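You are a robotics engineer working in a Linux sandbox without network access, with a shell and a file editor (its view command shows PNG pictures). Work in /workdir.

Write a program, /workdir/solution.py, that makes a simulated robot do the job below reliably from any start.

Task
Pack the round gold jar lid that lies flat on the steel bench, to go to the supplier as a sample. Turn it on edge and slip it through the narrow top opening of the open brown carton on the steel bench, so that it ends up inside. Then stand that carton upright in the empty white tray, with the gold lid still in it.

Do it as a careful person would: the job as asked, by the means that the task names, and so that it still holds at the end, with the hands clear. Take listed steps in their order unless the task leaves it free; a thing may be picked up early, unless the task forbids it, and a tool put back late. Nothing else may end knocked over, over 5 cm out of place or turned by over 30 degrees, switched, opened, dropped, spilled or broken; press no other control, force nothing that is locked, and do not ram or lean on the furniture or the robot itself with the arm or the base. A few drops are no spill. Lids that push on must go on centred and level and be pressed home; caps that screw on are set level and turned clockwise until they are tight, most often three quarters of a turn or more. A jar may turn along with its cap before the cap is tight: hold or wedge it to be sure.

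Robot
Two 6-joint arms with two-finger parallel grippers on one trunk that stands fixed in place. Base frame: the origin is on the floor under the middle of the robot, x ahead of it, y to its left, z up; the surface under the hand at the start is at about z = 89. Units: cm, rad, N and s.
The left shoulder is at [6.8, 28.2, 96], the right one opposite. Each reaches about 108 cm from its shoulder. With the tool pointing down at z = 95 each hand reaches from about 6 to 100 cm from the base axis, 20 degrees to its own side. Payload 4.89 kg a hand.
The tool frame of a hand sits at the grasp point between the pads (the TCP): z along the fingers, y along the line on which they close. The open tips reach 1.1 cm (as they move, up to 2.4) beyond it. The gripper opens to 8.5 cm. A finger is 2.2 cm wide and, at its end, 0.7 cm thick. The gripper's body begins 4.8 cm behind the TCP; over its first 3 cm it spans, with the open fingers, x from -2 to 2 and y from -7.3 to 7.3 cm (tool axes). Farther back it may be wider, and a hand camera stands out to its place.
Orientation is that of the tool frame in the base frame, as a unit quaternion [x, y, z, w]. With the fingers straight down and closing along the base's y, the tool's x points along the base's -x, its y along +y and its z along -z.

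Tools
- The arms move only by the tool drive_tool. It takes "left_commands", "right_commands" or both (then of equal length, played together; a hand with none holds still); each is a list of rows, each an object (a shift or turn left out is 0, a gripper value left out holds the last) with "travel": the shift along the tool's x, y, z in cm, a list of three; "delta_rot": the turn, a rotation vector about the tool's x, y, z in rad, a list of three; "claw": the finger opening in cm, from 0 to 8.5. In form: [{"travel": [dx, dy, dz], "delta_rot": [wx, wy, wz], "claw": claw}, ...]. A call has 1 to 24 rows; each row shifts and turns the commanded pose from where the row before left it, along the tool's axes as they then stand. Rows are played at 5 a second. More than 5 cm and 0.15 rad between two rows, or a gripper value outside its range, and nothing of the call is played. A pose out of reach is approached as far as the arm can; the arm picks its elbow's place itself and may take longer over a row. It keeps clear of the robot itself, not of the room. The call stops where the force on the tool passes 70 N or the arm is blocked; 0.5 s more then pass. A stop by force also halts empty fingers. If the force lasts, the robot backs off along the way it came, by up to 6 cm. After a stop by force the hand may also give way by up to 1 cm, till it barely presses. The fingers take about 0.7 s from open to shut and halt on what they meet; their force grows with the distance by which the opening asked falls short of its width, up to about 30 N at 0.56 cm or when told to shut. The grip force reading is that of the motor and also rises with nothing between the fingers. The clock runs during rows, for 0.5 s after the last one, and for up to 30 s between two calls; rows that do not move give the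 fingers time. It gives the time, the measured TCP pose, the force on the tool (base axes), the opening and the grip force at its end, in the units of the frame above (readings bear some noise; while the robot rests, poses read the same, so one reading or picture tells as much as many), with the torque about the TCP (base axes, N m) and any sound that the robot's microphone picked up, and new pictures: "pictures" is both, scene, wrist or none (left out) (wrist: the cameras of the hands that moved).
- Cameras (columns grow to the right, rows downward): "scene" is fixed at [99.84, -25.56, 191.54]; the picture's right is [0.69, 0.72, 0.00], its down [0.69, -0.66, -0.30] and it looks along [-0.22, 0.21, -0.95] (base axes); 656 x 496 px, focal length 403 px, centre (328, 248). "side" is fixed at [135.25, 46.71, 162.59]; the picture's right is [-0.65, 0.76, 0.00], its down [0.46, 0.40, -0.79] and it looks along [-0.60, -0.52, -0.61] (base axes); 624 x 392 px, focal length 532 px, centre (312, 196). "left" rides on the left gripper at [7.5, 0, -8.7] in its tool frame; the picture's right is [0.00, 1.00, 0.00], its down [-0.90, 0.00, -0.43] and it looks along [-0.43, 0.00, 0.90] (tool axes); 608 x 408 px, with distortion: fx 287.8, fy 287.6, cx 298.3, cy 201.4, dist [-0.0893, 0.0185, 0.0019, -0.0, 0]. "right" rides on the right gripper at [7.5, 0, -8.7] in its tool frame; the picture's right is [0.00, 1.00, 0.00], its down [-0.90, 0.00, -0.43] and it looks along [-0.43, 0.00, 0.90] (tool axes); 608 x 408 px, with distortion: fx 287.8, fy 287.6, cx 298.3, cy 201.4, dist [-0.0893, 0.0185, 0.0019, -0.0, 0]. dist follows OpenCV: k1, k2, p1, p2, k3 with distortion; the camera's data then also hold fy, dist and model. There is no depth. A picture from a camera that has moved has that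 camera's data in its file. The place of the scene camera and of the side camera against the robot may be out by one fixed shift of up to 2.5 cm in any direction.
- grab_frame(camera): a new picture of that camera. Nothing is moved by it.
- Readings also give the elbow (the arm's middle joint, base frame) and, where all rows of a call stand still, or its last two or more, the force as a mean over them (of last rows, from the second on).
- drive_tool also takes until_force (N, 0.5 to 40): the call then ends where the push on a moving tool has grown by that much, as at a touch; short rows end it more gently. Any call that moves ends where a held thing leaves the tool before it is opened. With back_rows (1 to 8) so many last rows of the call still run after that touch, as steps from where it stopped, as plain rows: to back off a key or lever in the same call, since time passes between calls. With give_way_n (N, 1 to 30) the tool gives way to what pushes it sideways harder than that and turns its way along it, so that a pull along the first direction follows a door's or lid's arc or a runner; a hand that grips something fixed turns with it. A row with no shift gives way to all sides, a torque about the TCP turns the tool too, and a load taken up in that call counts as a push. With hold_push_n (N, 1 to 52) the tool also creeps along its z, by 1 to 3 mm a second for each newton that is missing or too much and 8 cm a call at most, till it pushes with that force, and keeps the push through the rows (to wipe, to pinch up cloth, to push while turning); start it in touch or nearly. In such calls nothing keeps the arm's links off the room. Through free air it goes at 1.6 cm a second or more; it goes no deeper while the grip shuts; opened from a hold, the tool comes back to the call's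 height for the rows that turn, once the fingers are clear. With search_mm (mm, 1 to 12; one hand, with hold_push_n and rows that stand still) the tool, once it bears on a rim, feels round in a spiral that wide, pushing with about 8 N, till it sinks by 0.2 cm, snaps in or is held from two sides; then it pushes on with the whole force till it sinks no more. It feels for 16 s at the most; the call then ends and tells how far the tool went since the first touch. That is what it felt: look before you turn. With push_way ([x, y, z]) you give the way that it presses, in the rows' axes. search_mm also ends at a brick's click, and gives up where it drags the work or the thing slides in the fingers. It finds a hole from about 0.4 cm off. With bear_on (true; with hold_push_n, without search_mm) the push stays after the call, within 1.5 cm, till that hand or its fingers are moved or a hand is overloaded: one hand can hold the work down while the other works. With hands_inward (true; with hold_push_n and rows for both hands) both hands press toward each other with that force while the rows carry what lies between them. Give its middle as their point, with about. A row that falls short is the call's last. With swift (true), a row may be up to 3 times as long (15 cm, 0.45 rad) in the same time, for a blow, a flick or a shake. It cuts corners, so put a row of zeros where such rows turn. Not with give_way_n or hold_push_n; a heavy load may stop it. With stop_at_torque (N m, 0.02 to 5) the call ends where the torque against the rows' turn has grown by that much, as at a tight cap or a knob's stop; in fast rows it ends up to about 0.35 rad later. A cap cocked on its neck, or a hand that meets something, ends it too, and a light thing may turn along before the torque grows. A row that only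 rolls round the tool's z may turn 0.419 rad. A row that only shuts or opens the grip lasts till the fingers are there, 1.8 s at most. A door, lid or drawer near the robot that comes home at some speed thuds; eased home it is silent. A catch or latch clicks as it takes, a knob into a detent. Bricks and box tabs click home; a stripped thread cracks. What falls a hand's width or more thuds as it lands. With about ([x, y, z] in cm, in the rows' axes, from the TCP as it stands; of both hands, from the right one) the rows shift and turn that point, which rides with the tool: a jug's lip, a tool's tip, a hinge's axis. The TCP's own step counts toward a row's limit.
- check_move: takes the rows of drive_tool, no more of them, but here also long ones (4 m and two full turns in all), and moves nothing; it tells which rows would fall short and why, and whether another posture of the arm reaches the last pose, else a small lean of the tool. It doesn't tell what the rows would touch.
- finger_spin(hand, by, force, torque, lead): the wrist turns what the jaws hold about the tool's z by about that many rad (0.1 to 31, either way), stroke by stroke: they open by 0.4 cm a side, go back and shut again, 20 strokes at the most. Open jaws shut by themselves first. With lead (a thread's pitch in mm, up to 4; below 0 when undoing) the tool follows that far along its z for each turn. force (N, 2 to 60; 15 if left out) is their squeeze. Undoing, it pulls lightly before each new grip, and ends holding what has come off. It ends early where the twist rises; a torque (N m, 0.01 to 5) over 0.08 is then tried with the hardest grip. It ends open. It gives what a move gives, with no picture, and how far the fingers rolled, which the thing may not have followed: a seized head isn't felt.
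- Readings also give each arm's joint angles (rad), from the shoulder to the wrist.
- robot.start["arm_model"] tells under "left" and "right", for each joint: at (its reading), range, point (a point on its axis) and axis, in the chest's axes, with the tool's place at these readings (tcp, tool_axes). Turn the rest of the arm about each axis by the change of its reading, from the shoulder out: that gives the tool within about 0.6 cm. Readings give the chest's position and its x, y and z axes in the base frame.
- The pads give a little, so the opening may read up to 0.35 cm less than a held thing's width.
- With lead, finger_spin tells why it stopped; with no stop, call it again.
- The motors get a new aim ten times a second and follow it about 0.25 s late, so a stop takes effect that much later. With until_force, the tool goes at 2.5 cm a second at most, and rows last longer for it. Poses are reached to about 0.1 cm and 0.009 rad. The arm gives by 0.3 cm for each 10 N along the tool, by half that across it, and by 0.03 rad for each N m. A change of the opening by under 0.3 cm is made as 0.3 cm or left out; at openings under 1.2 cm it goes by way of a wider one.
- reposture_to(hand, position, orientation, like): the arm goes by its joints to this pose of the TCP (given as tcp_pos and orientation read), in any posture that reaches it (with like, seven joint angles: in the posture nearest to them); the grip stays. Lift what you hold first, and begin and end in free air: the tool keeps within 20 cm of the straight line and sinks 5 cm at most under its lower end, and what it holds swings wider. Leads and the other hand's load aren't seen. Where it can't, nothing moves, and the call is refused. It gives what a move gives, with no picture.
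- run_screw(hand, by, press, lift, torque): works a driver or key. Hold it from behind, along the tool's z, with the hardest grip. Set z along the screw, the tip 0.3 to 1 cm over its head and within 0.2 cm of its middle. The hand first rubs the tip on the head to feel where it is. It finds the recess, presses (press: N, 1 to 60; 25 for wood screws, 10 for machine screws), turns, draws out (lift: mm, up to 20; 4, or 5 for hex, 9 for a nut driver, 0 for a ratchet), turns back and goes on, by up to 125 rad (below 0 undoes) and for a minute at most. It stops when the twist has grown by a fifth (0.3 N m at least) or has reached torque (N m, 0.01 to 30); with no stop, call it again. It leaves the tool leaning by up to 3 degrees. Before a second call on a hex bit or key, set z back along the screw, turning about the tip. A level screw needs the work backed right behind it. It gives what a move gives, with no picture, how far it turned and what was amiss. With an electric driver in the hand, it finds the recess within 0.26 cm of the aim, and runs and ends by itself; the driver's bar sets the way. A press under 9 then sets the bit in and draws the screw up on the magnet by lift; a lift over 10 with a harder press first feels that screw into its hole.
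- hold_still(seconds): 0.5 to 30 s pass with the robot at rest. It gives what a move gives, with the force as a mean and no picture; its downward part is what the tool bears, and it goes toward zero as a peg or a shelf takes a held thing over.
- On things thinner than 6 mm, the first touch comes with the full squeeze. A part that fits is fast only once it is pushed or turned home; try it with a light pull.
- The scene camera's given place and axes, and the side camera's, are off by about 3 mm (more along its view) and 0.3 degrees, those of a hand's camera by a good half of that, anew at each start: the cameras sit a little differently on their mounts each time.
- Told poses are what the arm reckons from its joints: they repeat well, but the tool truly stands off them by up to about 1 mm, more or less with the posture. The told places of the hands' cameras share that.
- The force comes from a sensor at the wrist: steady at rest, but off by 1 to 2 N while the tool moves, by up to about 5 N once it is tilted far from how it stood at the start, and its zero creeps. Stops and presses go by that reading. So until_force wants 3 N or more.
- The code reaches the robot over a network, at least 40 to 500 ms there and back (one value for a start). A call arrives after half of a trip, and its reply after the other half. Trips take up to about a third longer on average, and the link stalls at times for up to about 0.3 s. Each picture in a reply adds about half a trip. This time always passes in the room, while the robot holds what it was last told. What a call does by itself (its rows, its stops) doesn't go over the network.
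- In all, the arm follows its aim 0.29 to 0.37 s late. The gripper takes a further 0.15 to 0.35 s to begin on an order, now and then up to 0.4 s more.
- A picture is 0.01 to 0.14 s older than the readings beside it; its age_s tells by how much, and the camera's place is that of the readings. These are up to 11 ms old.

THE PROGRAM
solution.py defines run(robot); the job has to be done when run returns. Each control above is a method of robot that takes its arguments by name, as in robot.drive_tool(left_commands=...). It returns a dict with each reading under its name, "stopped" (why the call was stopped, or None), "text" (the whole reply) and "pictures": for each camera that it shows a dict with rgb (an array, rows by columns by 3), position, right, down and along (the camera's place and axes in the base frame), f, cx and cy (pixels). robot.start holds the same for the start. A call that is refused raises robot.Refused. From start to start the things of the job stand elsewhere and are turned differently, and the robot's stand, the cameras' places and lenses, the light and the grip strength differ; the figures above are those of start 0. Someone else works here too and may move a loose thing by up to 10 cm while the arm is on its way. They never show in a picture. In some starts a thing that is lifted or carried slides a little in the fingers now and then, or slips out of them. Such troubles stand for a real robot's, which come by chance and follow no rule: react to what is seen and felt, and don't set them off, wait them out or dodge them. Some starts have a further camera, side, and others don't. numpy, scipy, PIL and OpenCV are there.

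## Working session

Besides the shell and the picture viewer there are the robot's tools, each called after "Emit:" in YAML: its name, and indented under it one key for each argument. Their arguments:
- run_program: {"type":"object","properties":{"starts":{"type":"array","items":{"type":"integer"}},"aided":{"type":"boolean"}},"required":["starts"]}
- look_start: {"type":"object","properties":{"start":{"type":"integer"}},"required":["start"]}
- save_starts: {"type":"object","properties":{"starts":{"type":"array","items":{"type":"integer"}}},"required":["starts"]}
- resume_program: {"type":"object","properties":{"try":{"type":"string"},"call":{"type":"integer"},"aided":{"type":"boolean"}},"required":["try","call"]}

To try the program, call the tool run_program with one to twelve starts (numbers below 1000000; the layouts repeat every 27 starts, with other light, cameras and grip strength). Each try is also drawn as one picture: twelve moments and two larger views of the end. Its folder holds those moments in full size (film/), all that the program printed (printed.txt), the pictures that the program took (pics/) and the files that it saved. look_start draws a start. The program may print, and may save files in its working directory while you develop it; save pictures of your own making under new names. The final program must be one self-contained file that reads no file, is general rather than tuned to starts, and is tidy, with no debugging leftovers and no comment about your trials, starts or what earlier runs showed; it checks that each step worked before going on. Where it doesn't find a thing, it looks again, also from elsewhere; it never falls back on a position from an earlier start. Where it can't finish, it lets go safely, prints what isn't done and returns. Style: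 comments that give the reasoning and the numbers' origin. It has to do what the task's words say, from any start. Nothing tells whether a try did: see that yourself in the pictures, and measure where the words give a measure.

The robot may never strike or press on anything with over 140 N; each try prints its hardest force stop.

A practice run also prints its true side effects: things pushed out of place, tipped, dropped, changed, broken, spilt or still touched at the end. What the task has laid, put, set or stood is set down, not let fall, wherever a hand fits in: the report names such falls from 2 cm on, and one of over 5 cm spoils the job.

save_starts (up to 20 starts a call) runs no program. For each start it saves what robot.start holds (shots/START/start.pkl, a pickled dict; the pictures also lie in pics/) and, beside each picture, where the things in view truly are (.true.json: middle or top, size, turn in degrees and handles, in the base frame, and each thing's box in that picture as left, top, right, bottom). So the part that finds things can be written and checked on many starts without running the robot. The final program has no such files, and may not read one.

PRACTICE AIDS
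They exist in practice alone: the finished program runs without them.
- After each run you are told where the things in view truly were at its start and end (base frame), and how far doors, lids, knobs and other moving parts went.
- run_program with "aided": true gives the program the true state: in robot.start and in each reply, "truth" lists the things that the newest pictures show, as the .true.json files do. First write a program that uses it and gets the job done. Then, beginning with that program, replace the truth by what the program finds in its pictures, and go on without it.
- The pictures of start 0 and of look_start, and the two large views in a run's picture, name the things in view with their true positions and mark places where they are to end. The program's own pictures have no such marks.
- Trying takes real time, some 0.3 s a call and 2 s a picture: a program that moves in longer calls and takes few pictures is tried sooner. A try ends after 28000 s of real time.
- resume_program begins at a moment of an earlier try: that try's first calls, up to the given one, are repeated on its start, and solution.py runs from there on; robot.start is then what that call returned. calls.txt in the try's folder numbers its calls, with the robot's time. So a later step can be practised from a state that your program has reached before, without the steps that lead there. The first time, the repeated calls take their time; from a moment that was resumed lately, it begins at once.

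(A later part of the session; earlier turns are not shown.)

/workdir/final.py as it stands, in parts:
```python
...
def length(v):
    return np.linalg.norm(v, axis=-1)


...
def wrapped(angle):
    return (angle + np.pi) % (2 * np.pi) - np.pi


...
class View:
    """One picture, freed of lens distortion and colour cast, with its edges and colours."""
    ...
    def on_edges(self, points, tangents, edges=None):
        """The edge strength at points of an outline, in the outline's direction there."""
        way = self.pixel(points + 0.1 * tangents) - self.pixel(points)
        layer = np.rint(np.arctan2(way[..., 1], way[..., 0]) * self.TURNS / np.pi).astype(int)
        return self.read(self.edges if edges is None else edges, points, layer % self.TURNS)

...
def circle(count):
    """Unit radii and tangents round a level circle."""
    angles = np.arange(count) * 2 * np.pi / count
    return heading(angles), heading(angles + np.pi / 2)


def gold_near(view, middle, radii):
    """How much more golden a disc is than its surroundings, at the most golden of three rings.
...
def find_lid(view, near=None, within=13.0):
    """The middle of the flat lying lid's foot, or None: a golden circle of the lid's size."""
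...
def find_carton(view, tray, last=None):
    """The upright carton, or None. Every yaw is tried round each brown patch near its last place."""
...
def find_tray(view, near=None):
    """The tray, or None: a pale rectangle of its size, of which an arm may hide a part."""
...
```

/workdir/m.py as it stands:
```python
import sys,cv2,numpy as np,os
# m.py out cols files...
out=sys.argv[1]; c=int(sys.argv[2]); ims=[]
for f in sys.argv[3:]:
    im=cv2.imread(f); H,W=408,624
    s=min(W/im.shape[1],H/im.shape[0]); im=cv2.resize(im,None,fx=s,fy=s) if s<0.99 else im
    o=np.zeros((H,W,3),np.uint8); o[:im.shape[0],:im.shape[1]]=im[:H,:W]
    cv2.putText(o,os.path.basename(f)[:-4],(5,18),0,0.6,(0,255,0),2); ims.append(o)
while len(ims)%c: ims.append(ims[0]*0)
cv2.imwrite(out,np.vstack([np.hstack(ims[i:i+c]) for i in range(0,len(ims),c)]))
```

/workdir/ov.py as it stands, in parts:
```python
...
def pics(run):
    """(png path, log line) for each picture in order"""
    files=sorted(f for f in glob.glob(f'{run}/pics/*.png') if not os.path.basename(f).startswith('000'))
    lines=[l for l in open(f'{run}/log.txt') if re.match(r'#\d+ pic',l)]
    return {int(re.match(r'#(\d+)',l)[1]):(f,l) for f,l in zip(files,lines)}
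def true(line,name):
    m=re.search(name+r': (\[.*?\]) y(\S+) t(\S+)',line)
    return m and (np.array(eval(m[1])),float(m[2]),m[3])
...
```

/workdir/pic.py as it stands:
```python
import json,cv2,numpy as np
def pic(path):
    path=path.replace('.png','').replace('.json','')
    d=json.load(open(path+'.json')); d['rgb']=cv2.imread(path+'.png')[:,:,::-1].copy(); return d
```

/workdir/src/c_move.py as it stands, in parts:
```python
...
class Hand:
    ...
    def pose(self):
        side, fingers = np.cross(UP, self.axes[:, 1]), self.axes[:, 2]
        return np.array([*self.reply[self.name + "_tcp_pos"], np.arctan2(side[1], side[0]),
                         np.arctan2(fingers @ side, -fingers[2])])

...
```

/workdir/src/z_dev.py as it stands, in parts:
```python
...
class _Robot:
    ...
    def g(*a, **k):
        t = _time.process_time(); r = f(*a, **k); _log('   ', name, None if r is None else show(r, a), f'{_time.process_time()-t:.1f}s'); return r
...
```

Emit:
run_program:
  starts: [115,108,110,111,113,114,116,117,118,129,134,121]
  aided: true

```text
start 115: the program ran to its end; ended at 83 s after 46 calls; force stops 0; side effects: none; picture: runs/009_start115/film.png
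truly, at the start (base frame, cm): lid middle [71.2, 20.0, 89.7], turned -90.0 degrees; box top [65.1, -3.2, 89.4], turned -89.0 degrees; soap box middle [65.1, -3.2, 94.0], turned -89.0 degrees; white drying tray top [91.7, -21.5, 89.4], turned 122.0 degrees; soap box flap middle [68.6, -3.1, 100.7], turned to 135.0 degrees (shut 0.0, open 135.0); batch card middle [69.0, -36.0, 89.0], turned -87.0 degrees
truly, at the end (base frame, cm): lid middle [90.7, -19.4, 92.2], turned -86.0 degrees; box top [91.3, -19.3, 89.8], turned -89.0 degrees; soap box middle [91.3, -19.3, 94.4], turned -89.0 degrees; white drying tray top [91.7, -21.5, 89.4], turned 122.0 degrees; batch card middle [69.0, -36.0, 89.0], turned -87.0 degrees
truly, parts that move: soap box flap turns from 0 (shut) to 135 (open) degrees: 135 at the start, 135 to 135 on the way, 135 at the end; soap cutter handle turns from 0 (shut) to 74 (open) degrees: 74 at the start, 74 to 74 on the way, 74 at the end; eleventh wire peg turns from 0 (shut) to 360 (open) degrees: -0 at the start, -0 to -0 on the way, -0 at the end; tenth wire peg turns from 0 (shut) to 360 (open) degrees: -0 at the start, -0 to -0 on the way, -0 at the end; ninth wire peg turns from 0 (shut) to 360 (open) degrees: 0 at the start, 0 to 0 on the way, 0 at the end; eighth wire peg turns from 0 (shut) to 360 (open) degrees: -0 at the start, -0 to -0 on the way, -0 at the end; seventh wire peg turns from 0 (shut) to 360 (open) degrees: -0 at the start, -0 to -0 on the way, -0 at the end
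Done: the lid is in the carton, which stands in the tray.

start 108: the program ran to its end; ended at 145 s after 65 calls; force stops 0; side effects: none; picture: runs/009_start108/film.png
truly, at the start (base frame, cm): lid middle [78.9, 20.0, 89.7], turned -90.0 degrees; box top [84.3, 10.1, 89.4], turned 89.0 degrees; soap box middle [84.3, 10.1, 94.0], turned 89.0 degrees; white drying tray top [96.0, -18.8, 89.4], turned -19.0 degrees; soap box flap middle [80.8, 10.1, 100.7], turned to 135.0 degrees (shut 0.0, open 135.0); soap cutter handle middle [101.4, 50.0, 104.9], turned to 74.0 degrees (shut 0.0, open 74.0); batch card middle [69.0, -36.0, 89.0], turned -87.0 degrees
truly, at the end (base frame, cm): lid middle [89.1, -12.5, 92.2], turned -120.0 degrees; box top [88.7, -11.5, 89.8], turned -121.0 degrees; soap box middle [88.7, -11.5, 94.4], turned -121.0 degrees; white drying tray top [96.0, -18.8, 89.4], turned -19.0 degrees; batch card middle [69.0, -36.0, 89.0], turned -87.0 degrees
truly, parts that move: soap box flap turns from 0 (shut) to 135 (open) degrees: 135 at the start, 135 to 135.1 on the way, 135.1 at the end; soap cutter handle turns from 0 (shut) to 74 (open) degrees: 74 at the start, 74 to 74 on the way, 74 at the end; eleventh wire peg turns from 0 (shut) to 360 (open) degrees: -0 at the start, -0 to -0 on the way, -0 at the end; tenth wire peg turns from 0 (shut) to 360 (open) degrees: -0 at the start, -0 to -0 on the way, -0 at the end; ninth wire peg turns from 0 (shut) to 360 (open) degrees: 0 at the start, 0 to 0 on the way, 0 at the end; eighth wire peg turns from 0 (shut) to 360 (open) degrees: -0 at the start, -0 to -0 on the way, -0 at the end; seventh wire peg turns from 0 (shut) to 360 (open) degrees: -0 at the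 start, -0 to -0 on the way, -0 at the end; sixth wire peg turns from 0 (shut) to 360 (open) degrees: 0 at the start, 0 to 0 on the way, 0 at the end
Done: the lid is in the carton, which stands in the tray.

start 110: the program ran to its end; ended at 84 s after 48 calls; force stops 0; side effects: none; picture: runs/009_start110/film.png
truly, at the start (base frame, cm): lid middle [61.7, 15.0, 89.7], turned -90.0 degrees; box top [59.1, 1.7, 89.4], turned 94.0 degrees; soap box middle [59.1, 1.7, 94.0], turned 94.0 degrees; white drying tray top [82.7, -34.9, 89.4], turned -95.0 degrees; soap box flap middle [55.6, 1.4, 100.7], turned to 135.0 degrees (shut 0.0, open 135.0); batch card middle [59.0, -41.0, 89.0], turned -87.0 degrees; drying tray middle [82.7, -34.9, 90.1], turned -95.0 degrees
truly, at the end (base frame, cm): lid middle [83.6, -30.7, 92.2], turned -126.0 degrees; box top [83.8, -31.7, 89.8], turned 54.0 degrees; soap box middle [83.8, -31.7, 94.4], turned 54.0 degrees; white drying tray top [82.7, -34.9, 89.4], turned -95.0 degrees; batch card middle [59.0, -41.0, 89.0], turned -87.0 degrees; soap box flap middle [81.0, -29.7, 101.1], turned to 135.0 degrees (shut 0.0, open 135.0); soap cutter handle middle [91.5, 45.0, 104.9], turned to 74.0 degrees (shut 0.0, open 74.0)
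truly, parts that move: soap box flap turns from 0 (shut) to 135 (open) degrees: 135 at the start, 135 to 135 on the way, 135 at the end; soap cutter handle turns from 0 (shut) to 74 (open) degrees: 74 at the start, 74 to 74 on the way, 74 at the end
Done: the lid is in the carton, which stands in the tray.

start 111: the program ran to its end; ended at 148 s after 78 calls; force stops 0; side effects: mica/cap on the floor; mica/cap was dropped, not set down; picture: runs/009_start111/film.png
truly, at the start (base frame, cm): lid middle [78.2, 25.0, 89.7], turned -90.0 degrees; box top [62.1, 6.0, 89.4], turned -121.0 degrees; soap box middle [62.1, 6.0, 94.0], turned -121.0 degrees; white drying tray top [96.6, -27.7, 89.4], turned -41.0 degrees; soap box flap middle [65.1, 4.2, 100.7], turned to 135.0 degrees (shut 0.0, open 135.0); batch card middle [69.0, -31.0, 89.0], turned -87.0 degrees
truly, at the end (base frame, cm): 
truly, parts that move: soap box flap turns from 0 (shut) to 135 (open) degrees: 135 at the start, 135 to 135 on the way, 135 at the end; soap cutter handle turns from 0 (shut) to 74 (open) degrees: 74 at the start, 74 to 74 on the way, 74 at the end
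Setback: the carton is no longer where it was
Setback: the lid is no longer where it was
Setback: the lid is no longer where it was
Setback: the lid is no longer where it was
Setback: the lid is no longer where it was
Setback: the lid is no longer where it was
Not done.

start 113: the program ran to its end; ended at 81 s after 46 calls; force stops 0; side effects: none; picture: runs/009_start113/film.png
truly, at the start (base frame, cm): lid middle [70.0, 27.3, 89.7], turned -90.0 degrees; box top [63.3, 7.8, 89.4], turned 20.0 degrees; soap box middle [63.3, 7.8, 94.0], turned 20.0 degrees; white drying tray top [89.7, -22.7, 89.4], turned 174.0 degrees; soap box flap middle [62.1, 11.1, 100.7], turned to 135.0 degrees (shut 0.0, open 135.0); batch card middle [64.0, -36.0, 89.0], turned -87.0 degrees; drying tray middle [89.7, -22.7, 90.1], turned 174.0 degrees
truly, at the end (base frame, cm): lid middle [87.5, -22.5, 92.1], turned -160.0 degrees; box top [86.4, -22.3, 89.8], turned 20.0 degrees; soap box middle [86.4, -22.3, 94.4], turned 20.0 degrees; white drying tray top [89.7, -22.7, 89.4], turned 173.0 degrees; batch card middle [64.0, -36.0, 89.0], turned -87.0 degrees
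truly, parts that move: soap box flap turns from 0 (shut) to 135 (open) degrees: 135 at the start, 135 to 135 on the way, 135 at the end; eleventh wire peg turns from 0 (shut) to 360 (open) degrees: -0 at the start, -0 to -0 on the way, -0 at the end; tenth wire peg turns from 0 (shut) to 360 (open) degrees: -0 at the start, -0 to -0 on the way, -0 at the end; soap cutter handle turns from 0 (shut) to 74 (open) degrees: 74 at the start, 74 to 74 on the way, 74 at the end; ninth wire peg turns from 0 (shut) to 360 (open) degrees: 0 at the start, 0 to 0 on the way, 0 at the end; eighth wire peg turns from 0 (shut) to 360 (open) degrees: -0 at the start, -0 to -0 on the way, -0 at the end; seventh wire peg turns from 0 (shut) to 360 (open) degrees: -0 at the start, -0 to -0 on the way, -0 at the end; sixth wire peg turns from 0 (shut) to 360 (open) degrees: 0 at the start, 0 to 0 on the way, 0 at the end
Done: the lid is in the carton, which stands in the tray.

start 114: the program ran to its end; ended at 83 s after 47 calls; force stops 0; side effects: none; picture: runs/009_start114/film.png
truly, at the start (base frame, cm): lid middle [66.2, 20.0, 89.7], turned -90.0 degrees; box top [72.2, 11.3, 89.4], turned 57.0 degrees; soap box middle [72.2, 11.3, 94.0], turned 57.0 degrees; white drying tray top [91.9, -22.0, 89.4], turned 81.0 degrees; soap box flap middle [69.3, 13.2, 100.7], turned to 135.0 degrees (shut 0.0, open 135.0); batch card middle [64.0, -36.0, 89.0], turned -87.0 degrees
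truly, at the end (base frame, cm): lid middle [87.8, -24.3, 92.2], turned -123.0 degrees; box top [88.2, -25.3, 89.8], turned 57.0 degrees; soap box middle [88.2, -25.3, 94.4], turned 57.0 degrees; white drying tray top [91.9, -22.0, 89.4], turned 81.0 degrees; batch card middle [64.0, -36.0, 89.0], turned -87.0 degrees
truly, parts that move: soap box flap turns from 0 (shut) to 135 (open) degrees: 135 at the start, 135 to 135 on the way, 135 at the end; eleventh wire peg turns from 0 (shut) to 360 (open) degrees: -0 at the start, -0 to -0 on the way, -0 at the end; tenth wire peg turns from 0 (shut) to 360 (open) degrees: -0 at the start, -0 to -0 on the way, -0 at the end; soap cutter handle turns from 0 (shut) to 74 (open) degrees: 74 at the start, 74 to 74 on the way, 74 at the end
Done: the lid is in the carton, which stands in the tray.

start 116: the program ran to its end; ended at 92 s after 45 calls; force stops 0; side effects: none; picture: runs/009_start116/film.png
truly, at the start (base frame, cm): lid middle [65.0, 25.8, 89.7], turned -90.0 degrees; box top [48.6, 1.9, 89.4], turned 101.0 degrees; soap box middle [48.6, 1.9, 94.0], turned 101.0 degrees; white drying tray top [73.0, -6.6, 89.4], turned 141.0 degrees; soap box flap middle [45.2, 1.2, 100.7], turned to 135.0 degrees (shut 0.0, open 135.0); drying tray middle [73.0, -6.6, 90.1], turned 141.0 degrees; batch card middle [59.0, -36.0, 89.0], turned -87.0 degrees
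truly, at the end (base frame, cm): lid middle [70.3, -4.3, 92.2], turned 101.0 degrees; box top [71.1, -4.2, 89.8], turned 101.0 degrees; soap box middle [71.1, -4.2, 94.4], turned 101.0 degrees; white drying tray top [73.0, -6.6, 89.4], turned 141.0 degrees; batch card middle [59.0, -36.0, 89.0], turned -87.0 degrees; soap cutter handle middle [91.4, 50.0, 104.9], turned to 74.0 degrees (shut 0.0, open 74.0)
truly, parts that move: soap box flap turns from 0 (shut) to 135 (open) degrees: 135 at the start, 135 to 135 on the way, 135 at the end; soap cutter handle turns from 0 (shut) to 74 (open) degrees: 74 at the start, 74 to 74 on the way, 74 at the end; eleventh wire peg turns from 0 (shut) to 360 (open) degrees: -0 at the start, -0 to -0 on the way, -0 at the end
Done: the lid is in the carton, which stands in the tray.

start 117: the program ran to its end; ended at 125 s after 69 calls; force stops 0; side effects: none; picture: runs/009_start117/film.png
truly, at the start (base frame, cm): lid middle [72.8, 25.0, 89.7], turned -90.0 degrees; box top [71.2, -5.6, 89.4], turned 135.0 degrees; soap box middle [71.2, -5.6, 94.0], turned 135.0 degrees; white drying tray top [100.4, -31.2, 89.4], turned 0.0 degrees; batch card middle [64.0, -31.0, 89.0], turned -87.0 degrees; soap box flap middle [68.7, -8.0, 100.7], turned to 135.0 degrees (shut 0.0, open 135.0)
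truly, at the end (base frame, cm): lid middle [97.8, -32.3, 92.2], turned 115.0 degrees; box top [96.6, -31.7, 89.8], turned -66.0 degrees; soap box middle [96.6, -31.7, 94.4], turned -66.0 degrees; white drying tray top [100.4, -31.2, 89.4], turned 0.0 degrees; batch card middle [64.0, -31.0, 89.0], turned -87.0 degrees
truly, parts that move: soap box flap turns from 0 (shut) to 135 (open) degrees: 135 at the start, 135 to 135 on the way, 135 at the end; soap cutter handle turns from 0 (shut) to 74 (open) degrees: 74 at the start, 74 to 74 on the way, 74 at the end; eleventh wire peg turns from 0 (shut) to 360 (open) degrees: -0 at the start, -0 to -0 on the way, -0 at the end; ninth wire peg turns from 0 (shut) to 360 (open) degrees: 0 at the start, 0 to 0 on the way, 0 at the end; sixth wire peg turns from 0 (shut) to 360 (open) degrees: 0 at the start, 0 to 0 on the way, 0 at the end
Setback: the left hand did not arrive: stopped in row 5 (left hand): the held thing left the tool; the commanded pose is now the measured one
Done: the lid is in the carton, which stands in the tray.

start 118: the program ran to its end; ended at 207 s after 111 calls; force stops 0; side effects: none; picture: runs/009_start118/film.png
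truly, at the start (base frame, cm): lid middle [78.7, 20.0, 89.7], turned -90.0 degrees; box top [56.9, 5.7, 89.4], turned 122.0 degrees; soap box middle [56.9, 5.7, 94.0], turned 122.0 degrees; white drying tray top [99.6, -20.9, 89.4], turned -9.0 degrees; soap box flap middle [53.9, 3.9, 100.7], turned to 135.0 degrees (shut 0.0, open 135.0); batch card middle [69.0, -36.0, 89.0], turned -87.0 degrees
truly, at the end (base frame, cm): lid middle [94.7, -19.1, 92.1], turned -39.0 degrees; box top [93.4, -19.1, 89.8], turned -39.0 degrees; soap box middle [93.4, -19.1, 94.4], turned -39.0 degrees; white drying tray top [99.6, -20.9, 89.4], turned -9.0 degrees; batch card middle [69.0, -36.0, 89.0], turned -87.0 degrees
truly, parts that move: soap box flap turns from 0 (shut) to 135 (open) degrees: 135 at the start, 135 to 135 on the way, 135 at the end; soap cutter handle turns from 0 (shut) to 74 (open) degrees: 74 at the start, 74 to 74 on the way, 74 at the end; eleventh wire peg turns from 0 (shut) to 360 (open) degrees: -0 at the start, -0 to -0 on the way, -0 at the end
Setback: the left hand did not arrive: stopped in row 11 (left hand): the held thing left the tool; the commanded pose is now the measured one
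Setback: the left hand did not arrive: stopped in row 11 (left hand): the held thing left the tool; the commanded pose is now the measured one
Setback: the left hand did not arrive: stopped in row 8 (left hand): the held thing left the tool; the commanded pose is now the measured one
Done: the lid is in the carton, which stands in the tray.

start 129: the program ran to its end; ended at 173 s after 95 calls; force stops 0; side effects: mica/cap on the floor; picture: runs/009_start129/film.png
truly, at the start (base frame, cm): lid middle [75.0, 23.3, 89.7], turned -90.0 degrees; box top [66.7, 27.7, 89.4], turned -175.0 degrees; soap box middle [66.7, 27.7, 94.0], turned -175.0 degrees; white drying tray top [83.2, -2.7, 89.4], turned 53.0 degrees; soap box flap middle [67.0, 24.2, 100.7], turned to 135.0 degrees (shut 0.0, open 135.0)
truly, at the end (base frame, cm): box top [66.7, 15.5, 89.4], turned -174.0 degrees; soap box middle [66.7, 15.5, 94.0], turned -174.0 degrees; white drying tray top [83.2, -2.7, 89.4], turned 53.0 degrees; batch card middle [69.0, -36.0, 89.0], turned -87.0 degrees; drying tray middle [83.2, -2.7, 90.1], turned 53.0 degrees; soap box flap middle [67.1, 12.1, 100.7], turned to 135.0 degrees (shut 0.0, open 135.0)
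truly, parts that move: soap box flap turns from 0 (shut) to 135 (open) degrees: 135 at the start, 135 to 135 on the way, 135 at the end; eleventh wire peg turns from 0 (shut) to 360 (open) degrees: -0 at the start, -0 to -0 on the way, -0 at the end; soap cutter handle turns from 0 (shut) to 74 (open) degrees: 74 at the start, 74 to 74 on the way, 74 at the end
Setback: the carton is no longer where it was
Setback: the lid is no longer where it was
Setback: the lid is no longer where it was
Setback: the lid is no longer where it was
Setback: the lid is no longer where it was
Setback: the lid is no longer where it was
Not done.

start 134: the program ran to its end; ended at 78 s after 46 calls; force stops 0; side effects: none; picture: runs/009_start134/film.png
truly, at the start (base frame, cm): lid middle [74.3, 15.0, 89.7], turned -90.0 degrees; box top [67.9, -15.6, 89.4], turned 138.0 degrees; soap box middle [67.9, -15.6, 94.0], turned 138.0 degrees; white drying tray top [98.5, -38.0, 89.4], turned -89.0 degrees; soap box flap middle [65.6, -18.2, 100.7], turned to 135.0 degrees (shut 0.0, open 135.0); batch card middle [64.0, -41.0, 89.0], turned -87.0 degrees
truly, at the end (base frame, cm): lid middle [98.3, -35.5, 92.2], turned -147.0 degrees; box top [97.8, -35.4, 89.8], turned -142.0 degrees; soap box middle [97.8, -35.4, 94.4], turned -142.0 degrees; white drying tray top [98.5, -38.0, 89.4], turned -89.0 degrees; batch card middle [64.0, -41.0, 89.0], turned -87.0 degrees
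truly, parts that move: soap box flap turns from 0 (shut) to 135 (open) degrees: 135 at the start, 135 to 135 on the way, 135 at the end; soap cutter handle turns from 0 (shut) to 74 (open) degrees: 74 at the start, 74 to 74 on the way, 74 at the end; eleventh wire peg turns from 0 (shut) to 360 (open) degrees: -0 at the start, -0 to -0 on the way, -0 at the end; tenth wire peg turns from 0 (shut) to 360 (open) degrees: -0 at the start, -0 to -0 on the way, -0 at the end; ninth wire peg turns from 0 (shut) to 360 (open) degrees: 0 at the start, 0 to 0 on the way, 0 at the end; eighth wire peg turns from 0 (shut) to 360 (open) degrees: -0 at the start, -0 to -0 on the way, -0 at the end; seventh wire peg turns from 0 (shut) to 360 (open) degrees: -0 at the start, -0 to -0 on the way, -0 at the end
Done: the lid is in the carton, which stands in the tray.

start 121: the program ran to its end; ended at 159 s after 84 calls; force stops 0; side effects: none; picture: runs/009_start121/film.png
truly, at the start (base frame, cm): lid middle [70.0, 26.4, 89.7], turned -90.0 degrees; box top [54.5, 22.3, 89.4], turned -40.0 degrees; soap box middle [54.5, 22.3, 94.0], turned -40.0 degrees; white drying tray top [88.2, -29.7, 89.4], turned -6.0 degrees; soap box flap middle [56.7, 25.0, 100.7], turned to 135.0 degrees (shut 0.0, open 135.0)
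truly, at the end (base frame, cm): lid middle [85.8, -30.1, 92.2], turned -60.0 degrees; box top [86.7, -30.7, 89.8], turned -59.0 degrees; soap box middle [86.7, -30.7, 94.4], turned -59.0 degrees; white drying tray top [88.2, -29.7, 89.4], turned -6.0 degrees; batch card middle [64.0, -36.0, 89.0], turned -87.0 degrees
truly, parts that move: soap box flap turns from 0 (shut) to 135 (open) degrees: 135 at the start, 135 to 135 on the way, 135 at the end; soap cutter handle turns from 0 (shut) to 74 (open) degrees: 74 at the start, 74 to 74 on the way, 74 at the end
Setback: the carton is no longer where it was
Setback: the lid is no longer where it was
Done: the lid is in the carton, which stands in the tray.
```

```bash
cd /workdir && cat > lg.sh <<'E'
#!/bin/bash
# lg.sh run_start from to : compact log
f=/workdir/runs/$1/log.txt
awk -v a=${2:-0} -v b=${3:-999} '{ if ($0 ~ /^#/) {n=substr($1,2)+0} if (n>=a && n<=b) print }' $f | sed 's/white drying tray.*//; s/soap box/box/; s/ q3 .* q6 [-0-9.]*//; s/the force on the tool changed.*/TOUCH/; s/; the commanded pose.*//; s/ [0-9.]*s$//' | cut -c1-170
E
chmod +x lg.sh; for s in 111 129 121; do echo == $s; n=$(grep -n -m1 SETBACK runs/009_start$s/log.txt | cut -d: -f1); k=$(head -$n runs/009_start$s/log.txt | grep -o "^#[0-9]*" | tail -1 | tr -d '#'); ./lg.sh 009_start$s $((k-4)) $((k+7)); done
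```

```text
== 111
#19 t36.1 left n24 p[54.68, 16.77, 110.14] o4.72 g23.5 F[0.6, -0.2, -0.2]   
#20 t39.0 left n10 p[61.03, 6.51, 110.13] o4.72 g23.6 F[-0.6, -0.3, -0.9]   
#21 pic left lid: [62.1, 5.8, 109.1] y58.0 t90 box: [62.1, 6.0, 94.0] y-121.0 t0 
    lid_in_hand [-0.76, -0.12, 1.65] tilt 0.05 f0.49 true [-0.6, -0.04, 1.53]
    find_carton [62.15, 5.8, 99.0] y-121 f0.64 c0.81 gold 0.00 err [0.05, -0.2]
#22 t40.9 left n3 p[61.0, 6.57, 104.85] o4.72 g23.2 F[-0.2, -0.1, -0.7]   
#23 pic left lid: [62.1, 5.9, 103.8] y58.0 t90 box: [62.1, 6.0, 94.0] y-121.0 t0 
    lid_in_hand [-0.6, -0.08, 1.46] tilt 0.08 f0.56 true [-0.59, 0.0, 1.55]
    find_carton None
!! SETBACK the carton is no longer where it was
#24 t42.6 left n3 p[61.03, 6.59, 110.86] o4.72 g24.0 F[-0.6, -0.2, -1.0]   
#25 t45.4 left n10 p[54.0, 45.01, 127.83] o4.72 g23.3 F[-0.2, -0.4, -0.2]   
#26 pic scene lid: [54.9, 44.5, 126.5] y93.0 t78 box: [62.1, 6.0, 94.0] y-121.0 t0 
#27 pic left lid: [54.9, 44.4, 126.5] y93.0 t78 box: [62.1, 6.0, 94.0] y-121.0 t0 
#28 pic right lid: [54.9, 44.4, 126.5] y93.0 t78 box: [62.1, 6.0, 94.0] y-121.0 t0 
#29 pic side lid: [54.9, 44.5, 126.5] y93.0 t78 box: [62.1, 6.0, 94.0] y-121.0 t0 
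    find_cutter (4051, [76.0, 28.0, 90.0], [114.0, 65.0, 126.0])
    find_tray [97.0, -27.6, 91.1] y139 f0.70 err [0.4, 0.1]
    find_carton [62.24, 6.4, 99.0] y-123 f0.63 c0.95 gold 0.00 err [0.14, 0.4]
    find_lid [67.1, -26.9, 89.0] err [12.2, -71.4]
>> look into the carton 81 ('left', [62.24, 0.29, 108.28, 1.57, 0.15])
#30 t50.6 left n11 p[62.22, 0.25, 108.26] o8.5 g0.1 F[0.0, 0.1, -0.2] thud, thud, thud  
== 129
#36 t63.9 left n24 p[58.3, 23.34, 110.12] o4.67 g42.3 F[0.4, 0.3, -0.1]   
#37 t67.5 left n14 p[66.72, 16.86, 110.18] o4.67 g41.9 F[-0.5, -1.1, -0.6]   
#38 pic left lid: [66.9, 15.6, 109.2] y6.0 t90 box: [66.7, 15.5, 94.0] y-174.0 t0 
    lid_in_hand [-0.48, 0.16, 1.53] tilt 0.04 f0.62 true [-0.61, 0.06, 1.48]
    find_carton [66.89, 15.7, 99.0] y-175 f0.70 c0.80 gold 0.00 err [0.19, 0.2]
#39 t69.6 left n3 p[66.62, 16.72, 104.84] o4.67 g42.3 F[-0.8, -0.6, -0.8]   
#40 pic left lid: [66.7, 15.4, 103.9] y6.0 t90 box: [66.7, 15.5, 94.0] y-174.0 t0 
    lid_in_hand [-0.56, 0.16, 1.58] tilt 0.04 f0.60 true [-0.68, -0.04, 1.47]
    find_carton None
!! SETBACK the carton is no longer where it was
#41 t71.7 left n3 p[66.69, 16.69, 110.83] o4.67 g42.4 F[-0.8, -0.9, -0.8]   
#42 t74.1 left n8 p[54.18, 44.98, 128.09] o4.67 g42.1 F[0.3, -0.3, -0.8]   
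#43 pic scene lid: [55.1, 44.4, 126.8] y135.0 t77 box: [66.7, 15.5, 94.0] y-174.0 t0 
#44 pic left lid: [55.1, 44.4, 126.8] y135.0 t77 box: [66.7, 15.5, 94.0] y-174.0 t0 
#45 pic right lid: [55.1, 44.4, 126.8] y135.0 t77 box: [66.7, 15.5, 94.0] y-174.0 t0 
#46 pic side lid: [55.1, 44.4, 126.8] y135.0 t77 box: [66.7, 15.5, 94.0] y-174.0 t0 
    find_cutter (941, [85.0, 28.0, 90.0], [110.0, 70.0, 125.0])
    find_tray [82.8, -3.8, 91.1] y53 f0.78 err [-0.4, -1.1]
    find_carton [65.99, 14.57, 99.0] y-172 f0.49 c0.91 gold 0.00 err [-0.71, -0.93]
    find_lid [67.2, -41.0, 89.0] err [12.1, -85.4]
>> look into the carton 70 ('left', [67.57, 8.66, 108.28, 1.83, 0.15])
#47 t81.8 left n10 p[67.65, 8.74, 108.47] o8.51 g0.1 F[-0.1, 0.1, -0.4] thud, thud, thud, thud  
== 121
#20 t34.0 left n4 p[69.82, 27.5, 98.06] o4.74 g30.0 F[-0.2, -0.9, -0.7]   
>> put the lid in 4 ('left', [53.71, 21.34, 110.15, 4.01, -0.52], -1.0, 0.52)
#21 t38.7 left n19 p[53.68, 21.23, 110.11] o4.74 g30.6 F[-0.3, -0.2, 0.1]   
#22 pic left lid: [54.5, 22.2, 109.1] y140.0 t90 box: [54.5, 22.3, 94.0] y-40.0 t0 
    lid_in_hand [-0.79, -0.12, 1.92] tilt -0.15 f0.49 true [-0.6, -0.01, 1.51]
    find_carton [54.43, 22.06, 99.0] y-40 f0.66 c0.81 gold 0.00 err [-0.07, -0.24]
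#23 t41.0 left n3 p[53.4, 20.94, 104.82] o4.74 g30.7 F[-1.1, 0.2, 0.0]   
#24 pic left lid: [54.3, 22.0, 103.8] y140.0 t90 box: [54.5, 22.3, 94.0] y-40.0 t0 
    lid_in_hand [-0.53, -0.08, 1.39] tilt 0.04 f0.54 true [-0.7, -0.01, 1.58]
    find_carton None
!! SETBACK the carton is no longer where it was
#25 t43.2 left n3 p[53.4, 20.95, 110.77] o4.74 g30.3 F[-0.5, 0.3, -0.4]   
#26 t46.5 left n12 p[54.09, 44.99, 128.02] o4.74 g30.4 F[-0.1, -0.6, 0.0]   
#27 pic scene lid: [55.0, 44.4, 126.7] y110.0 t77 box: [54.5, 22.3, 94.0] y-40.0 t0 
#28 pic left lid: [55.0, 44.4, 126.7] y110.0 t77 box: [54.5, 22.3, 94.0] y-40.0 t0 
#29 pic right lid: [55.0, 44.4, 126.7] y110.0 t77 box: [54.5, 22.3, 94.0] y-40.0 t0 
#30 pic side lid: [55.0, 44.4, 126.7] y110.0 t77 box: [54.5, 22.3, 94.0] y-40.0 t0 
    find_cutter (2458, [73.0, 26.0, 90.0], [111.0, 79.0, 126.0])
    find_tray [89.4, -31.5, 91.1] y174 f0.61 err [1.2, -1.8]
    find_carton [55.84, 21.16, 99.0] y-39 f0.67 c0.90 gold 0.00 err [1.34, -1.14]
    find_lid [63.8, -33.5, 89.0] err [8.8, -77.9]
>> look into the carton 72 ('left', [57.43, 15.25, 108.28, 1.83, 0.15])
#31 t52.7 left n8 p[57.42, 15.26, 108.24] o8.51 g0.1 F[-0.1, -0.1, -0.5] thud  
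```

```bash
cd /workdir && for s in 117 118; do echo == $s; ./lg.sh 009_start$s | grep -E "left the tool|pic scene|put the lid|lid_in_hand|take the lid|thud|o4\.[67]" ; done
```

```text
== 117
#3 pic scene lid: [72.8, 25.0, 89.7] y-90.0 t0 box: [71.2, -5.6, 94.0] y135.0 t0 
>> take the lid 15 ('left', [70.73, 28.6, 99.17, 5.03, 1.05], 5.03)
#17 t29.8 left n3 p[72.35, 25.88, 91.06] o4.73 g29.4 F[2.1, 1.0, 0.5]   
#18 t31.4 left n4 p[72.37, 25.78, 97.93] o4.73 g29.0 F[2.0, 1.4, -0.2]   
>> put the lid in 1 ('left', [70.55, -6.35, 110.13, 3.92, -0.35], 1.0, 0.35)
#19 t32.9 left n15 p[71.77, 16.72, 101.4] o3.72 g0.1 F[2.0, 0.9, 0.6]  stopped in row 5 (left hand): the held thing left the tool
!! SETBACK the left hand did not arrive: stopped in row 5 (left hand): the held thing left the tool
#22 pic scene lid: [72.2, 21.5, 89.7] y-110.0 t0 box: [71.2, -5.6, 94.0] y135.0 t0 
>> take the lid 16 ('left', [70.14, 25.49, 99.17, 4.89, 1.05], 4.89)
>> take the lid 16 ('left', [71.39, 25.34, 99.17, 4.89, 1.05], 4.89)
#38 t64.8 left n3 p[71.99, 22.32, 91.03] o4.68 g26.0 F[2.3, 0.8, 0.4]   
#39 t66.3 left n4 p[71.92, 22.37, 98.03] o4.68 g25.8 F[2.6, 0.8, 0.0]   
>> put the lid in 1 ('left', [70.59, -6.43, 110.13, 3.91, -0.35], 1.0, 0.35)
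#40 t70.2 left n15 p[70.59, -6.43, 110.08] o4.68 g26.1 F[-0.6, 0.4, -2.5]   
    lid_in_hand [-0.76, 0.08, 1.96] tilt -0.15 f0.42 true [-0.71, 0.03, 1.41]
#42 t72.1 left n3 p[70.02, -6.62, 104.81] o4.68 g25.7 F[-0.1, 0.9, -1.7]   
    lid_in_hand [-0.79, 0.08, 1.96] tilt -0.11 f0.41 true [-0.74, -0.03, 1.46]
#44 t74.8 left n7 p[70.07, -6.71, 101.59] o4.68 g25.8 F[-0.5, 0.3, -1.1]   
#45 t76.6 left n3 p[70.07, -6.71, 101.6] o5.16 g0.0 F[-0.6, 0.5, -1.2] thud  
== 118
#3 pic scene lid: [78.7, 20.0, 89.7] y-90.0 t0 box: [56.9, 5.7, 94.0] y122.0 t0 
>> take the lid 9 ('left', [77.25, 25.03, 99.17, 5.17, 1.05], 5.17)
>> take the lid 11 ('left', [76.9, 23.78, 99.17, 5.17, 1.05], 5.17)
#19 t33.4 left n3 p[78.21, 21.09, 91.06] o4.64 g33.1 F[-2.7, -2.0, 0.4]   
#20 t35.1 left n4 p[78.12, 21.07, 98.02] o4.64 g32.4 F[-2.5, -2.8, 0.2]   
>> put the lid in 4 ('left', [55.96, 5.17, 110.13, 3.7, -0.35], 1.0, 0.35)
#21 t38.1 left n17 p[64.02, 10.97, 105.69] o3.68 g0.2 F[0.1, 0.2, 0.6] thud stopped in row 11 (left hand): the held thing left the tool
!! SETBACK the left hand did not arrive: stopped in row 11 (left hand): the held thing left the tool
#24 pic scene
>> take the lid 16 ('left', [68.86, 28.45, 99.17, 4.75, 1.05], 4.75)
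>> take the lid 16 ('left', [68.66, 27.3, 99.17, 4.75, 1.05], 4.75)
#40 t70.1 left n3 p[68.61, 24.35, 91.05] o4.72 g29.6 F[-2.3, -2.8, 0.7]   
#41 t71.8 left n4 p[68.55, 24.34, 98.05] o4.72 g29.3 F[-2.5, -2.9, 0.8]   
>> put the lid in 4 ('left', [55.97, 5.2, 110.13, 3.7, -0.35], 1.0, 0.35)
#42 t74.6 left n15 p[60.24, 11.49, 106.15] o3.84 g0.0 F[0.4, 0.1, 0.5] thud stopped in row 11 (left hand): the held thing left the tool
!! SETBACK the left hand did not arrive: stopped in row 11 (left hand): the held thing left the tool
#44 pic scene lid: [66.9, 28.1, 89.7] y-119.0 t0 box: [56.9, 5.7, 94.0] y122.0 t0 
>> take the lid 22 ('left', [66.49, 33.54, 99.17, 4.89, 1.05], 4.89)
>> take the lid 21 ('left', [66.19, 32.29, 99.17, 4.89, 1.05], 4.89)
#60 t104.1 left n3 p[66.71, 29.32, 91.05] o4.72 g29.8 F[-2.2, -3.2, 0.4]   
#61 t105.9 left n4 p[66.74, 29.33, 98.07] o4.72 g30.0 F[-2.8, -3.1, 0.2]   
>> put the lid in 4 ('left', [55.88, 5.09, 110.13, 3.69, -0.35], 1.0, 0.35)
#62 t108.1 left n16 p[62.08, 18.72, 103.38] o3.84 g0.0 F[-0.5, -1.2, 0.3]  stopped in row 8 (left hand): the held thing left the tool
!! SETBACK the left hand did not arrive: stopped in row 8 (left hand): the held thing left the tool
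#65 pic scene lid: [65.5, 34.3, 89.7] y-157.0 t0 box: [56.9, 5.7, 94.0] y122.0 t0 
>> take the lid 24 ('left', [64.58, 39.95, 99.17, 5.03, 1.05], 5.03)
>> take the lid 25 ('left', [64.28, 38.35, 99.17, 5.03, 1.05], 5.03)
#81 t145.1 left n3 p[65.0, 35.54, 91.06] o4.72 g36.5 F[-2.2, -3.3, 0.3]   
#82 t146.8 left n4 p[65.0, 35.55, 98.08] o4.72 g36.4 F[-2.9, -2.6, 0.2]   
>> put the lid in 4 ('left', [55.97, 5.22, 110.13, 3.69, -0.35], 1.0, 0.35)
#83 t151.3 left n17 p[55.97, 5.16, 110.12] o4.72 g35.7 F[-0.2, 0.6, 1.0]   
    lid_in_hand [-0.1, -0.04, 1.27] tilt 0.08 f0.53 true [-0.4, 0.03, 1.77]
#85 t153.8 left n3 p[56.4, 5.37, 104.82] o4.72 g36.1 F[0.5, 0.3, 1.1]   
    lid_in_hand [-0.76, 0.08, 2.24] tilt -0.23 f0.44 true [-0.46, -0.02, 1.79]
#87 t157.1 left n8 p[55.66, 4.85, 101.6] o4.72 g35.9 F[-0.7, 0.8, 0.8]   
```

```bash
cd /workdir && cat > sag.py <<'E'
import re,sys,glob,numpy as np
for run in sorted(glob.glob(f'runs/{sys.argv[1]}*')):
    out=[]; held=[]
    for l in open(run+'/log.txt'):
        m=re.match(r'#\d+ t\S+ (\w+) n\d+ p(\[.*?\]) o(\S+) g(\S+)',l)
        if m: p=np.array(eval(m[2])); o=float(m[3]); g=float(m[4])
        m=re.search(r'soap box: (\[.*?\]) y(\S+) t(\S+)',l)
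        if m and 'p' in dir() and 6.95<o<7.6 and g>3: out.append(f"{np.round(np.array(eval(m[1]))-p,1).tolist()} t{m[3]} o{o} g{g:.0f}")
        m=re.search(r'lid_in_hand (\[.*?\]) tilt (\S+) .* true (\[.*?\])',l)
        if m: held.append(f'{eval(m[1])[::2]}/{eval(m[3])[::2]}')
    print(run[-8:],' | '.join(out)); print('        ',*held)
E
python3 sag.py 009; python3 sag.py 008 | cut -c1-250
```

```text
start108 [0.0, 0.0, -2.6] t0 o7.29 g14 | [-0.0, -0.0, -2.7] t0 o7.29 g14 | [0.0, -0.0, -2.7] t0 o7.29 g14 | [0.0, -0.1, -2.6] t0 o7.29 g15 | [-0.0, -0.2, -2.7] t0 o7.29 g18 | [0.0, -0.2, -2.7] t0 o7.25 g17 | [0.1, -0.0, -2.7] t0 o7.25 g18 | [0.1, -0.0, -2.7] t0 o7.29 g17
         [-0.68, 1.65]/[-0.67, 1.59] [-0.91, 2.08]/[-0.72, 1.55]
start110 [0.0, 0.0, -2.6] t0 o7.32 g8 | [0.0, -0.0, -2.6] t0 o7.32 g7 | [0.0, 0.0, -2.6] t0 o7.32 g7 | [-0.0, 0.0, -2.6] t0 o7.32 g8
         [-0.8, 2.24]/[-0.62, 1.47] [-0.79, 2.22]/[-0.67, 1.52]
start111 
         [-0.76, 1.65]/[-0.6, 1.53] [-0.6, 1.46]/[-0.59, 1.55]
start113 [0.0, 0.0, -2.7] t0 o7.28 g12 | [-0.1, 0.0, -2.7] t1 o7.28 g12 | [-0.0, 0.0, -2.7] t0 o7.24 g12 | [0.0, 0.1, -2.7] t0 o7.24 g13
         [-0.91, 2.26]/[-0.56, 1.78] [-0.9, 2.29]/[-0.53, 1.81]
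start114 [0.0, 0.0, -2.6] t0 o7.28 g10 | [-0.0, 0.0, -2.6] t1 o7.28 g10 | [0.1, -0.0, -2.7] t1 o7.28 g8 | [0.0, -0.0, -2.6] t0 o7.28 g10
         [-0.69, 1.74]/[-0.56, 1.67] [-0.91, 1.73]/[-0.57, 1.61]
start115 [0.1, 0.0, -2.6] t0 o7.28 g8 | [0.1, 0.1, -2.7] t0 o7.28 g8 | [0.2, 0.1, -2.6] t0 o7.28 g8 | [0.1, 0.1, -2.6] t0 o7.28 g8
         [-0.34, 1.43]/[-0.59, 1.52] [-0.33, 1.46]/[-0.56, 1.54]
start116 [0.0, -0.1, -2.6] t0 o7.27 g11 | [0.0, 0.0, -2.6] t1 o7.27 g11 | [0.0, -0.0, -2.6] t1 o7.27 g11 | [-0.0, 0.0, -2.6] t0 o7.27 g11
         [-0.91, 2.12]/[-0.6, 1.54] [-0.75, 1.66]/[-0.59, 1.49]
start117 [0.1, 0.1, -2.6] t0 o7.27 g10 | [0.1, 0.1, -2.6] t0 o7.27 g10 | [-0.0, 0.0, -2.6] t0 o7.27 g10 | [-0.1, -0.0, -2.6] t0 o7.27 g10
         [-0.76, 1.96]/[-0.71, 1.41] [-0.79, 1.96]/[-0.74, 1.46]
start118 [0.2, 0.2, -2.7] t0 o7.28 g10 | [0.2, 0.1, -2.7] t0 o7.28 g10 | [-0.1, -0.1, -3.9] t1 o7.28 g10 | [-0.2, -0.2, -4.2] t1 o7.28 g11
         [-0.1, 1.27]/[-0.4, 1.77] [-0.76, 2.24]/[-0.46, 1.79]
start121 [0.4, 0.5, -2.7] t0 o7.33 g10 | [0.4, 0.5, -2.6] t0 o7.33 g10 | [0.5, 0.3, -2.7] t0 o7.33 g9 | [0.5, 0.4, -2.6] t0 o7.33 g10
         [-0.79, 1.92]/[-0.6, 1.51] [-0.53, 1.39]/[-0.7, 1.58] [-1.18, 2.54]/[-0.56, 1.65] [-0.91, 2.31]/[-0.58, 1.68]
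start129 [0.0, -0.2, -2.6] t0 o7.26 g12 | [0.0, -0.2, -2.7] t0 o7.26 g12 | [0.0, -0.2, -2.6] t1 o7.26 g12 | [0.0, -0.3, -2.7] t0 o7.26 g12
         [-0.48, 1.53]/[-0.61, 1.48] [-0.56, 1.58]/[-0.68, 1.47]
start134 [-0.2, -0.2, -2.6] t0 o7.28 g12 | [-0.2, -0.2, -2.7] t0 o7.25 g12 | [0.2, -0.2, -2.9] t0 o7.25 g14 | [0.2, -0.2, -2.9] t0 o7.25 g14
         [-0.65, 2.35]/[-0.44, 1.95] [-0.64, 2.22]/[-0.38, 1.91]
start109 [0.0, -0.0, -2.6] t0 o7.24 g14 | [0.1, -0.0, -2.5] t0 o7.24 g13 | [-0.0, -0.0, -2.6] t1 o7.24 g14 | [-0.0, -0.1, -2.6] t0 o7.24 g14
         [-0.42, 1.51]/[-0.56, 1.7] [-0.46, 1.4]/[-0.6, 1.68]
start112 [0.1, -0.0, -2.6] t0 o7.23 g15 | [-0.1, -0.0, -2.6] t1 o7.23 g15 | [0.0, -0.1, -2.6] t0 o7.23 g16 | [0.0, -0.1, -2.7] t0 o7.23 g15
         [-0.42, 1.4]/[-0.76, 1.37] [-0.56, 1.35]/[-0.74, 1.4]
start115 
         [-0.16, 1.29]/[-0.61, 1.43] [-0.2, 1.33]/[-0.69, 1.52] [-0.25, 1.26]/[-0.69, 1.48] [-0.07, 1.2]/[-0.62, 1.52] [-0.17, 1.33]/[-0.6, 1.53] [-0.23, 1.32]/[-0.6, 1.43] [-0.22, 1.32]/[-0.59, 1.47] [-0.12, 1.25]/[-0.62, 1.47]
```

```bash
cd /workdir && cat > t8.py <<'E'
from ov import *
import final
def lidc(v):
    l=find_lid(v)
    if l is None: return None
    r,tg=circle(32); p=np.r_[l[:2],90.4]; return l,v.on_edges(p+r*2.3,tg).mean(),gold_near(v,p,r)
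for run in sorted(glob.glob(sys.argv[1])):
    P=pics(run); o=run[-3:]
    for n in sorted(P)[:4]:
        f,l=P[n]; cam=l.split()[2]
        if n>6: continue
        l=' '.join(x[1] for k,x in P.items() if k<=6); v=View(pic(f)); o+=f' |{cam[:2]} '
        t=find_tray(v); T=true(l,'white drying tray')
        o+='T --------' if t is None else 'T%4.1f %.2f'%(length((t.middle-T[0])[:2]),t.fit)
        c=find_carton(v,None); T=true(l,'soap box')
        o+=' C ---------' if c is None else ' C%4.1f%s %.2f'%(length((c.mouth-T[0])[:2]),' ' if abs(wrapped(c.pose[3]-np.radians(T[1])))<.2 else '!',c.fit)
        c=lidc(v); T=true(l,'lid')
        o+=' L ------------' if c is None else ' L%4.1f %.2f %.2f'%(length((c[0]-T[0])[:2]),c[1],c[2])
    print(o.replace(' 0.',' .'))
E
python3 t8.py 'runs/009*'; P=runs/009_start118/pics; python3 m.py v/a.png 2 $P/003_scene.png $P/004_left.png $P/005_right.png $P/006_side.png
```

```text
108 |sc T .2 .71 C .8  .62 L 1.0 .81 .22 |le T .1 .46 C .3  .42 L .2 .64 .19 |ri T .3 .75 C --------- L .8 .52 .18 |si T .4 .77 C 1.5  .46 L 1.3 .57 .20
110 |sc T .9 .72 C .8  .45 L 1.0 .79 .23 |le T86.8 .43 C .2  .51 L .3 .60 .16 |ri T 1.6 .70 C .2  .44 L ------------ |si T .6 .67 C 1.4  .65 L .7 .46 .04
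111 |sc T .5 .70 C .5  .63 L .7 .78 .26 |le T16.3 .42 C .1  .52 L .1 .53 .21 |ri T .8 .78 C .8  .56 L .9 .65 .16 |si T 1.5 .75 C 1.3  .54 L 1.0 .71 .20
113 |sc T .1 .76 C .8  .56 L .8 .78 .26 |le T .3 .48 C .4  .54 L .3 .71 .22 |ri T .4 .70 C .3  .34 L ------------ |si T 1.7 .76 C 2.3  .34 L 2.6 .76 .20
114 |sc T 1.4 .68 C .6  .60 L .6 .78 .29 |le T77.8 .53 C .3  .58 L .1 .72 .15 |ri T .5 .80 C .5  .42 L .5 .72 .19 |si T 1.1 .63 C .9  .51 L .9 .79 .20
115 |sc T 1.3 .67 C 1.0  .60 L 1.0 .68 .27 |le T 1.2 .41 C .6  .50 L .6 .67 .19 |ri T .5 .81 C .3  .51 L .5 .69 .19 |si T 1.0 .59 C 1.3  .56 L .8 .77 .23
116 |sc T .7 .72 C .8  .57 L .6 .50 .14 |le T .1 .64 C .4  .40 L .1 .67 .21 |ri T .4 .75 C .6  .50 L .7 .71 .20 |si T 1.3 .78 C .9  .58 L .7 .79 .23
117 |sc T .7 .77 C 1.0  .49 L .9 .55 .07 |le T 1.2 .39 C .6  .40 L .4 .60 .20 |ri T .5 .71 C 2.7! .45 L .7 .71 .19 |si T .7 .72 C 1.2  .54 L 1.3 .64 .22
118 |sc T .9 .71 C 1.0  .72 L 1.4 .71 .20 |le T14.5 .42 C .4  .56 L .1 .60 .28 |ri T .8 .80 C .7  .47 L 1.1 .49 .17 |si T .1 .81 C .6  .60 L .3 .80 .21
121 |sc T 2.2 .61 C 1.8  .67 L 2.0 .62 .16 |le T .9 .45 C .2  .53 L .3 .72 .22 |ri T .5 .74 C .5  .40 L .6 .68 .18 |si T 1.2 .67 C 1.8  .45 L 2.0 .74 .20
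129 |sc T 1.2 .78 C 1.0  .55 L 1.1 .77 .23 |le T .3 .68 C .1  .57 L ------------ |ri T .8 .65 C 1.5  .41 L .9 .70 .19 |si T 1.9 .70 C 2.2  .64 L 2.1 .66 .17
134 |sc T 1.0 .73 C 1.6  .49 L 1.5 .77 .21 |le T -------- C .3  .39 L .1 .65 .17 |ri T .2 .73 C .2  .57 L .6 .69 .19 |si T 1.4 .74 C 1.5  .57 L .8 .78 .20
```

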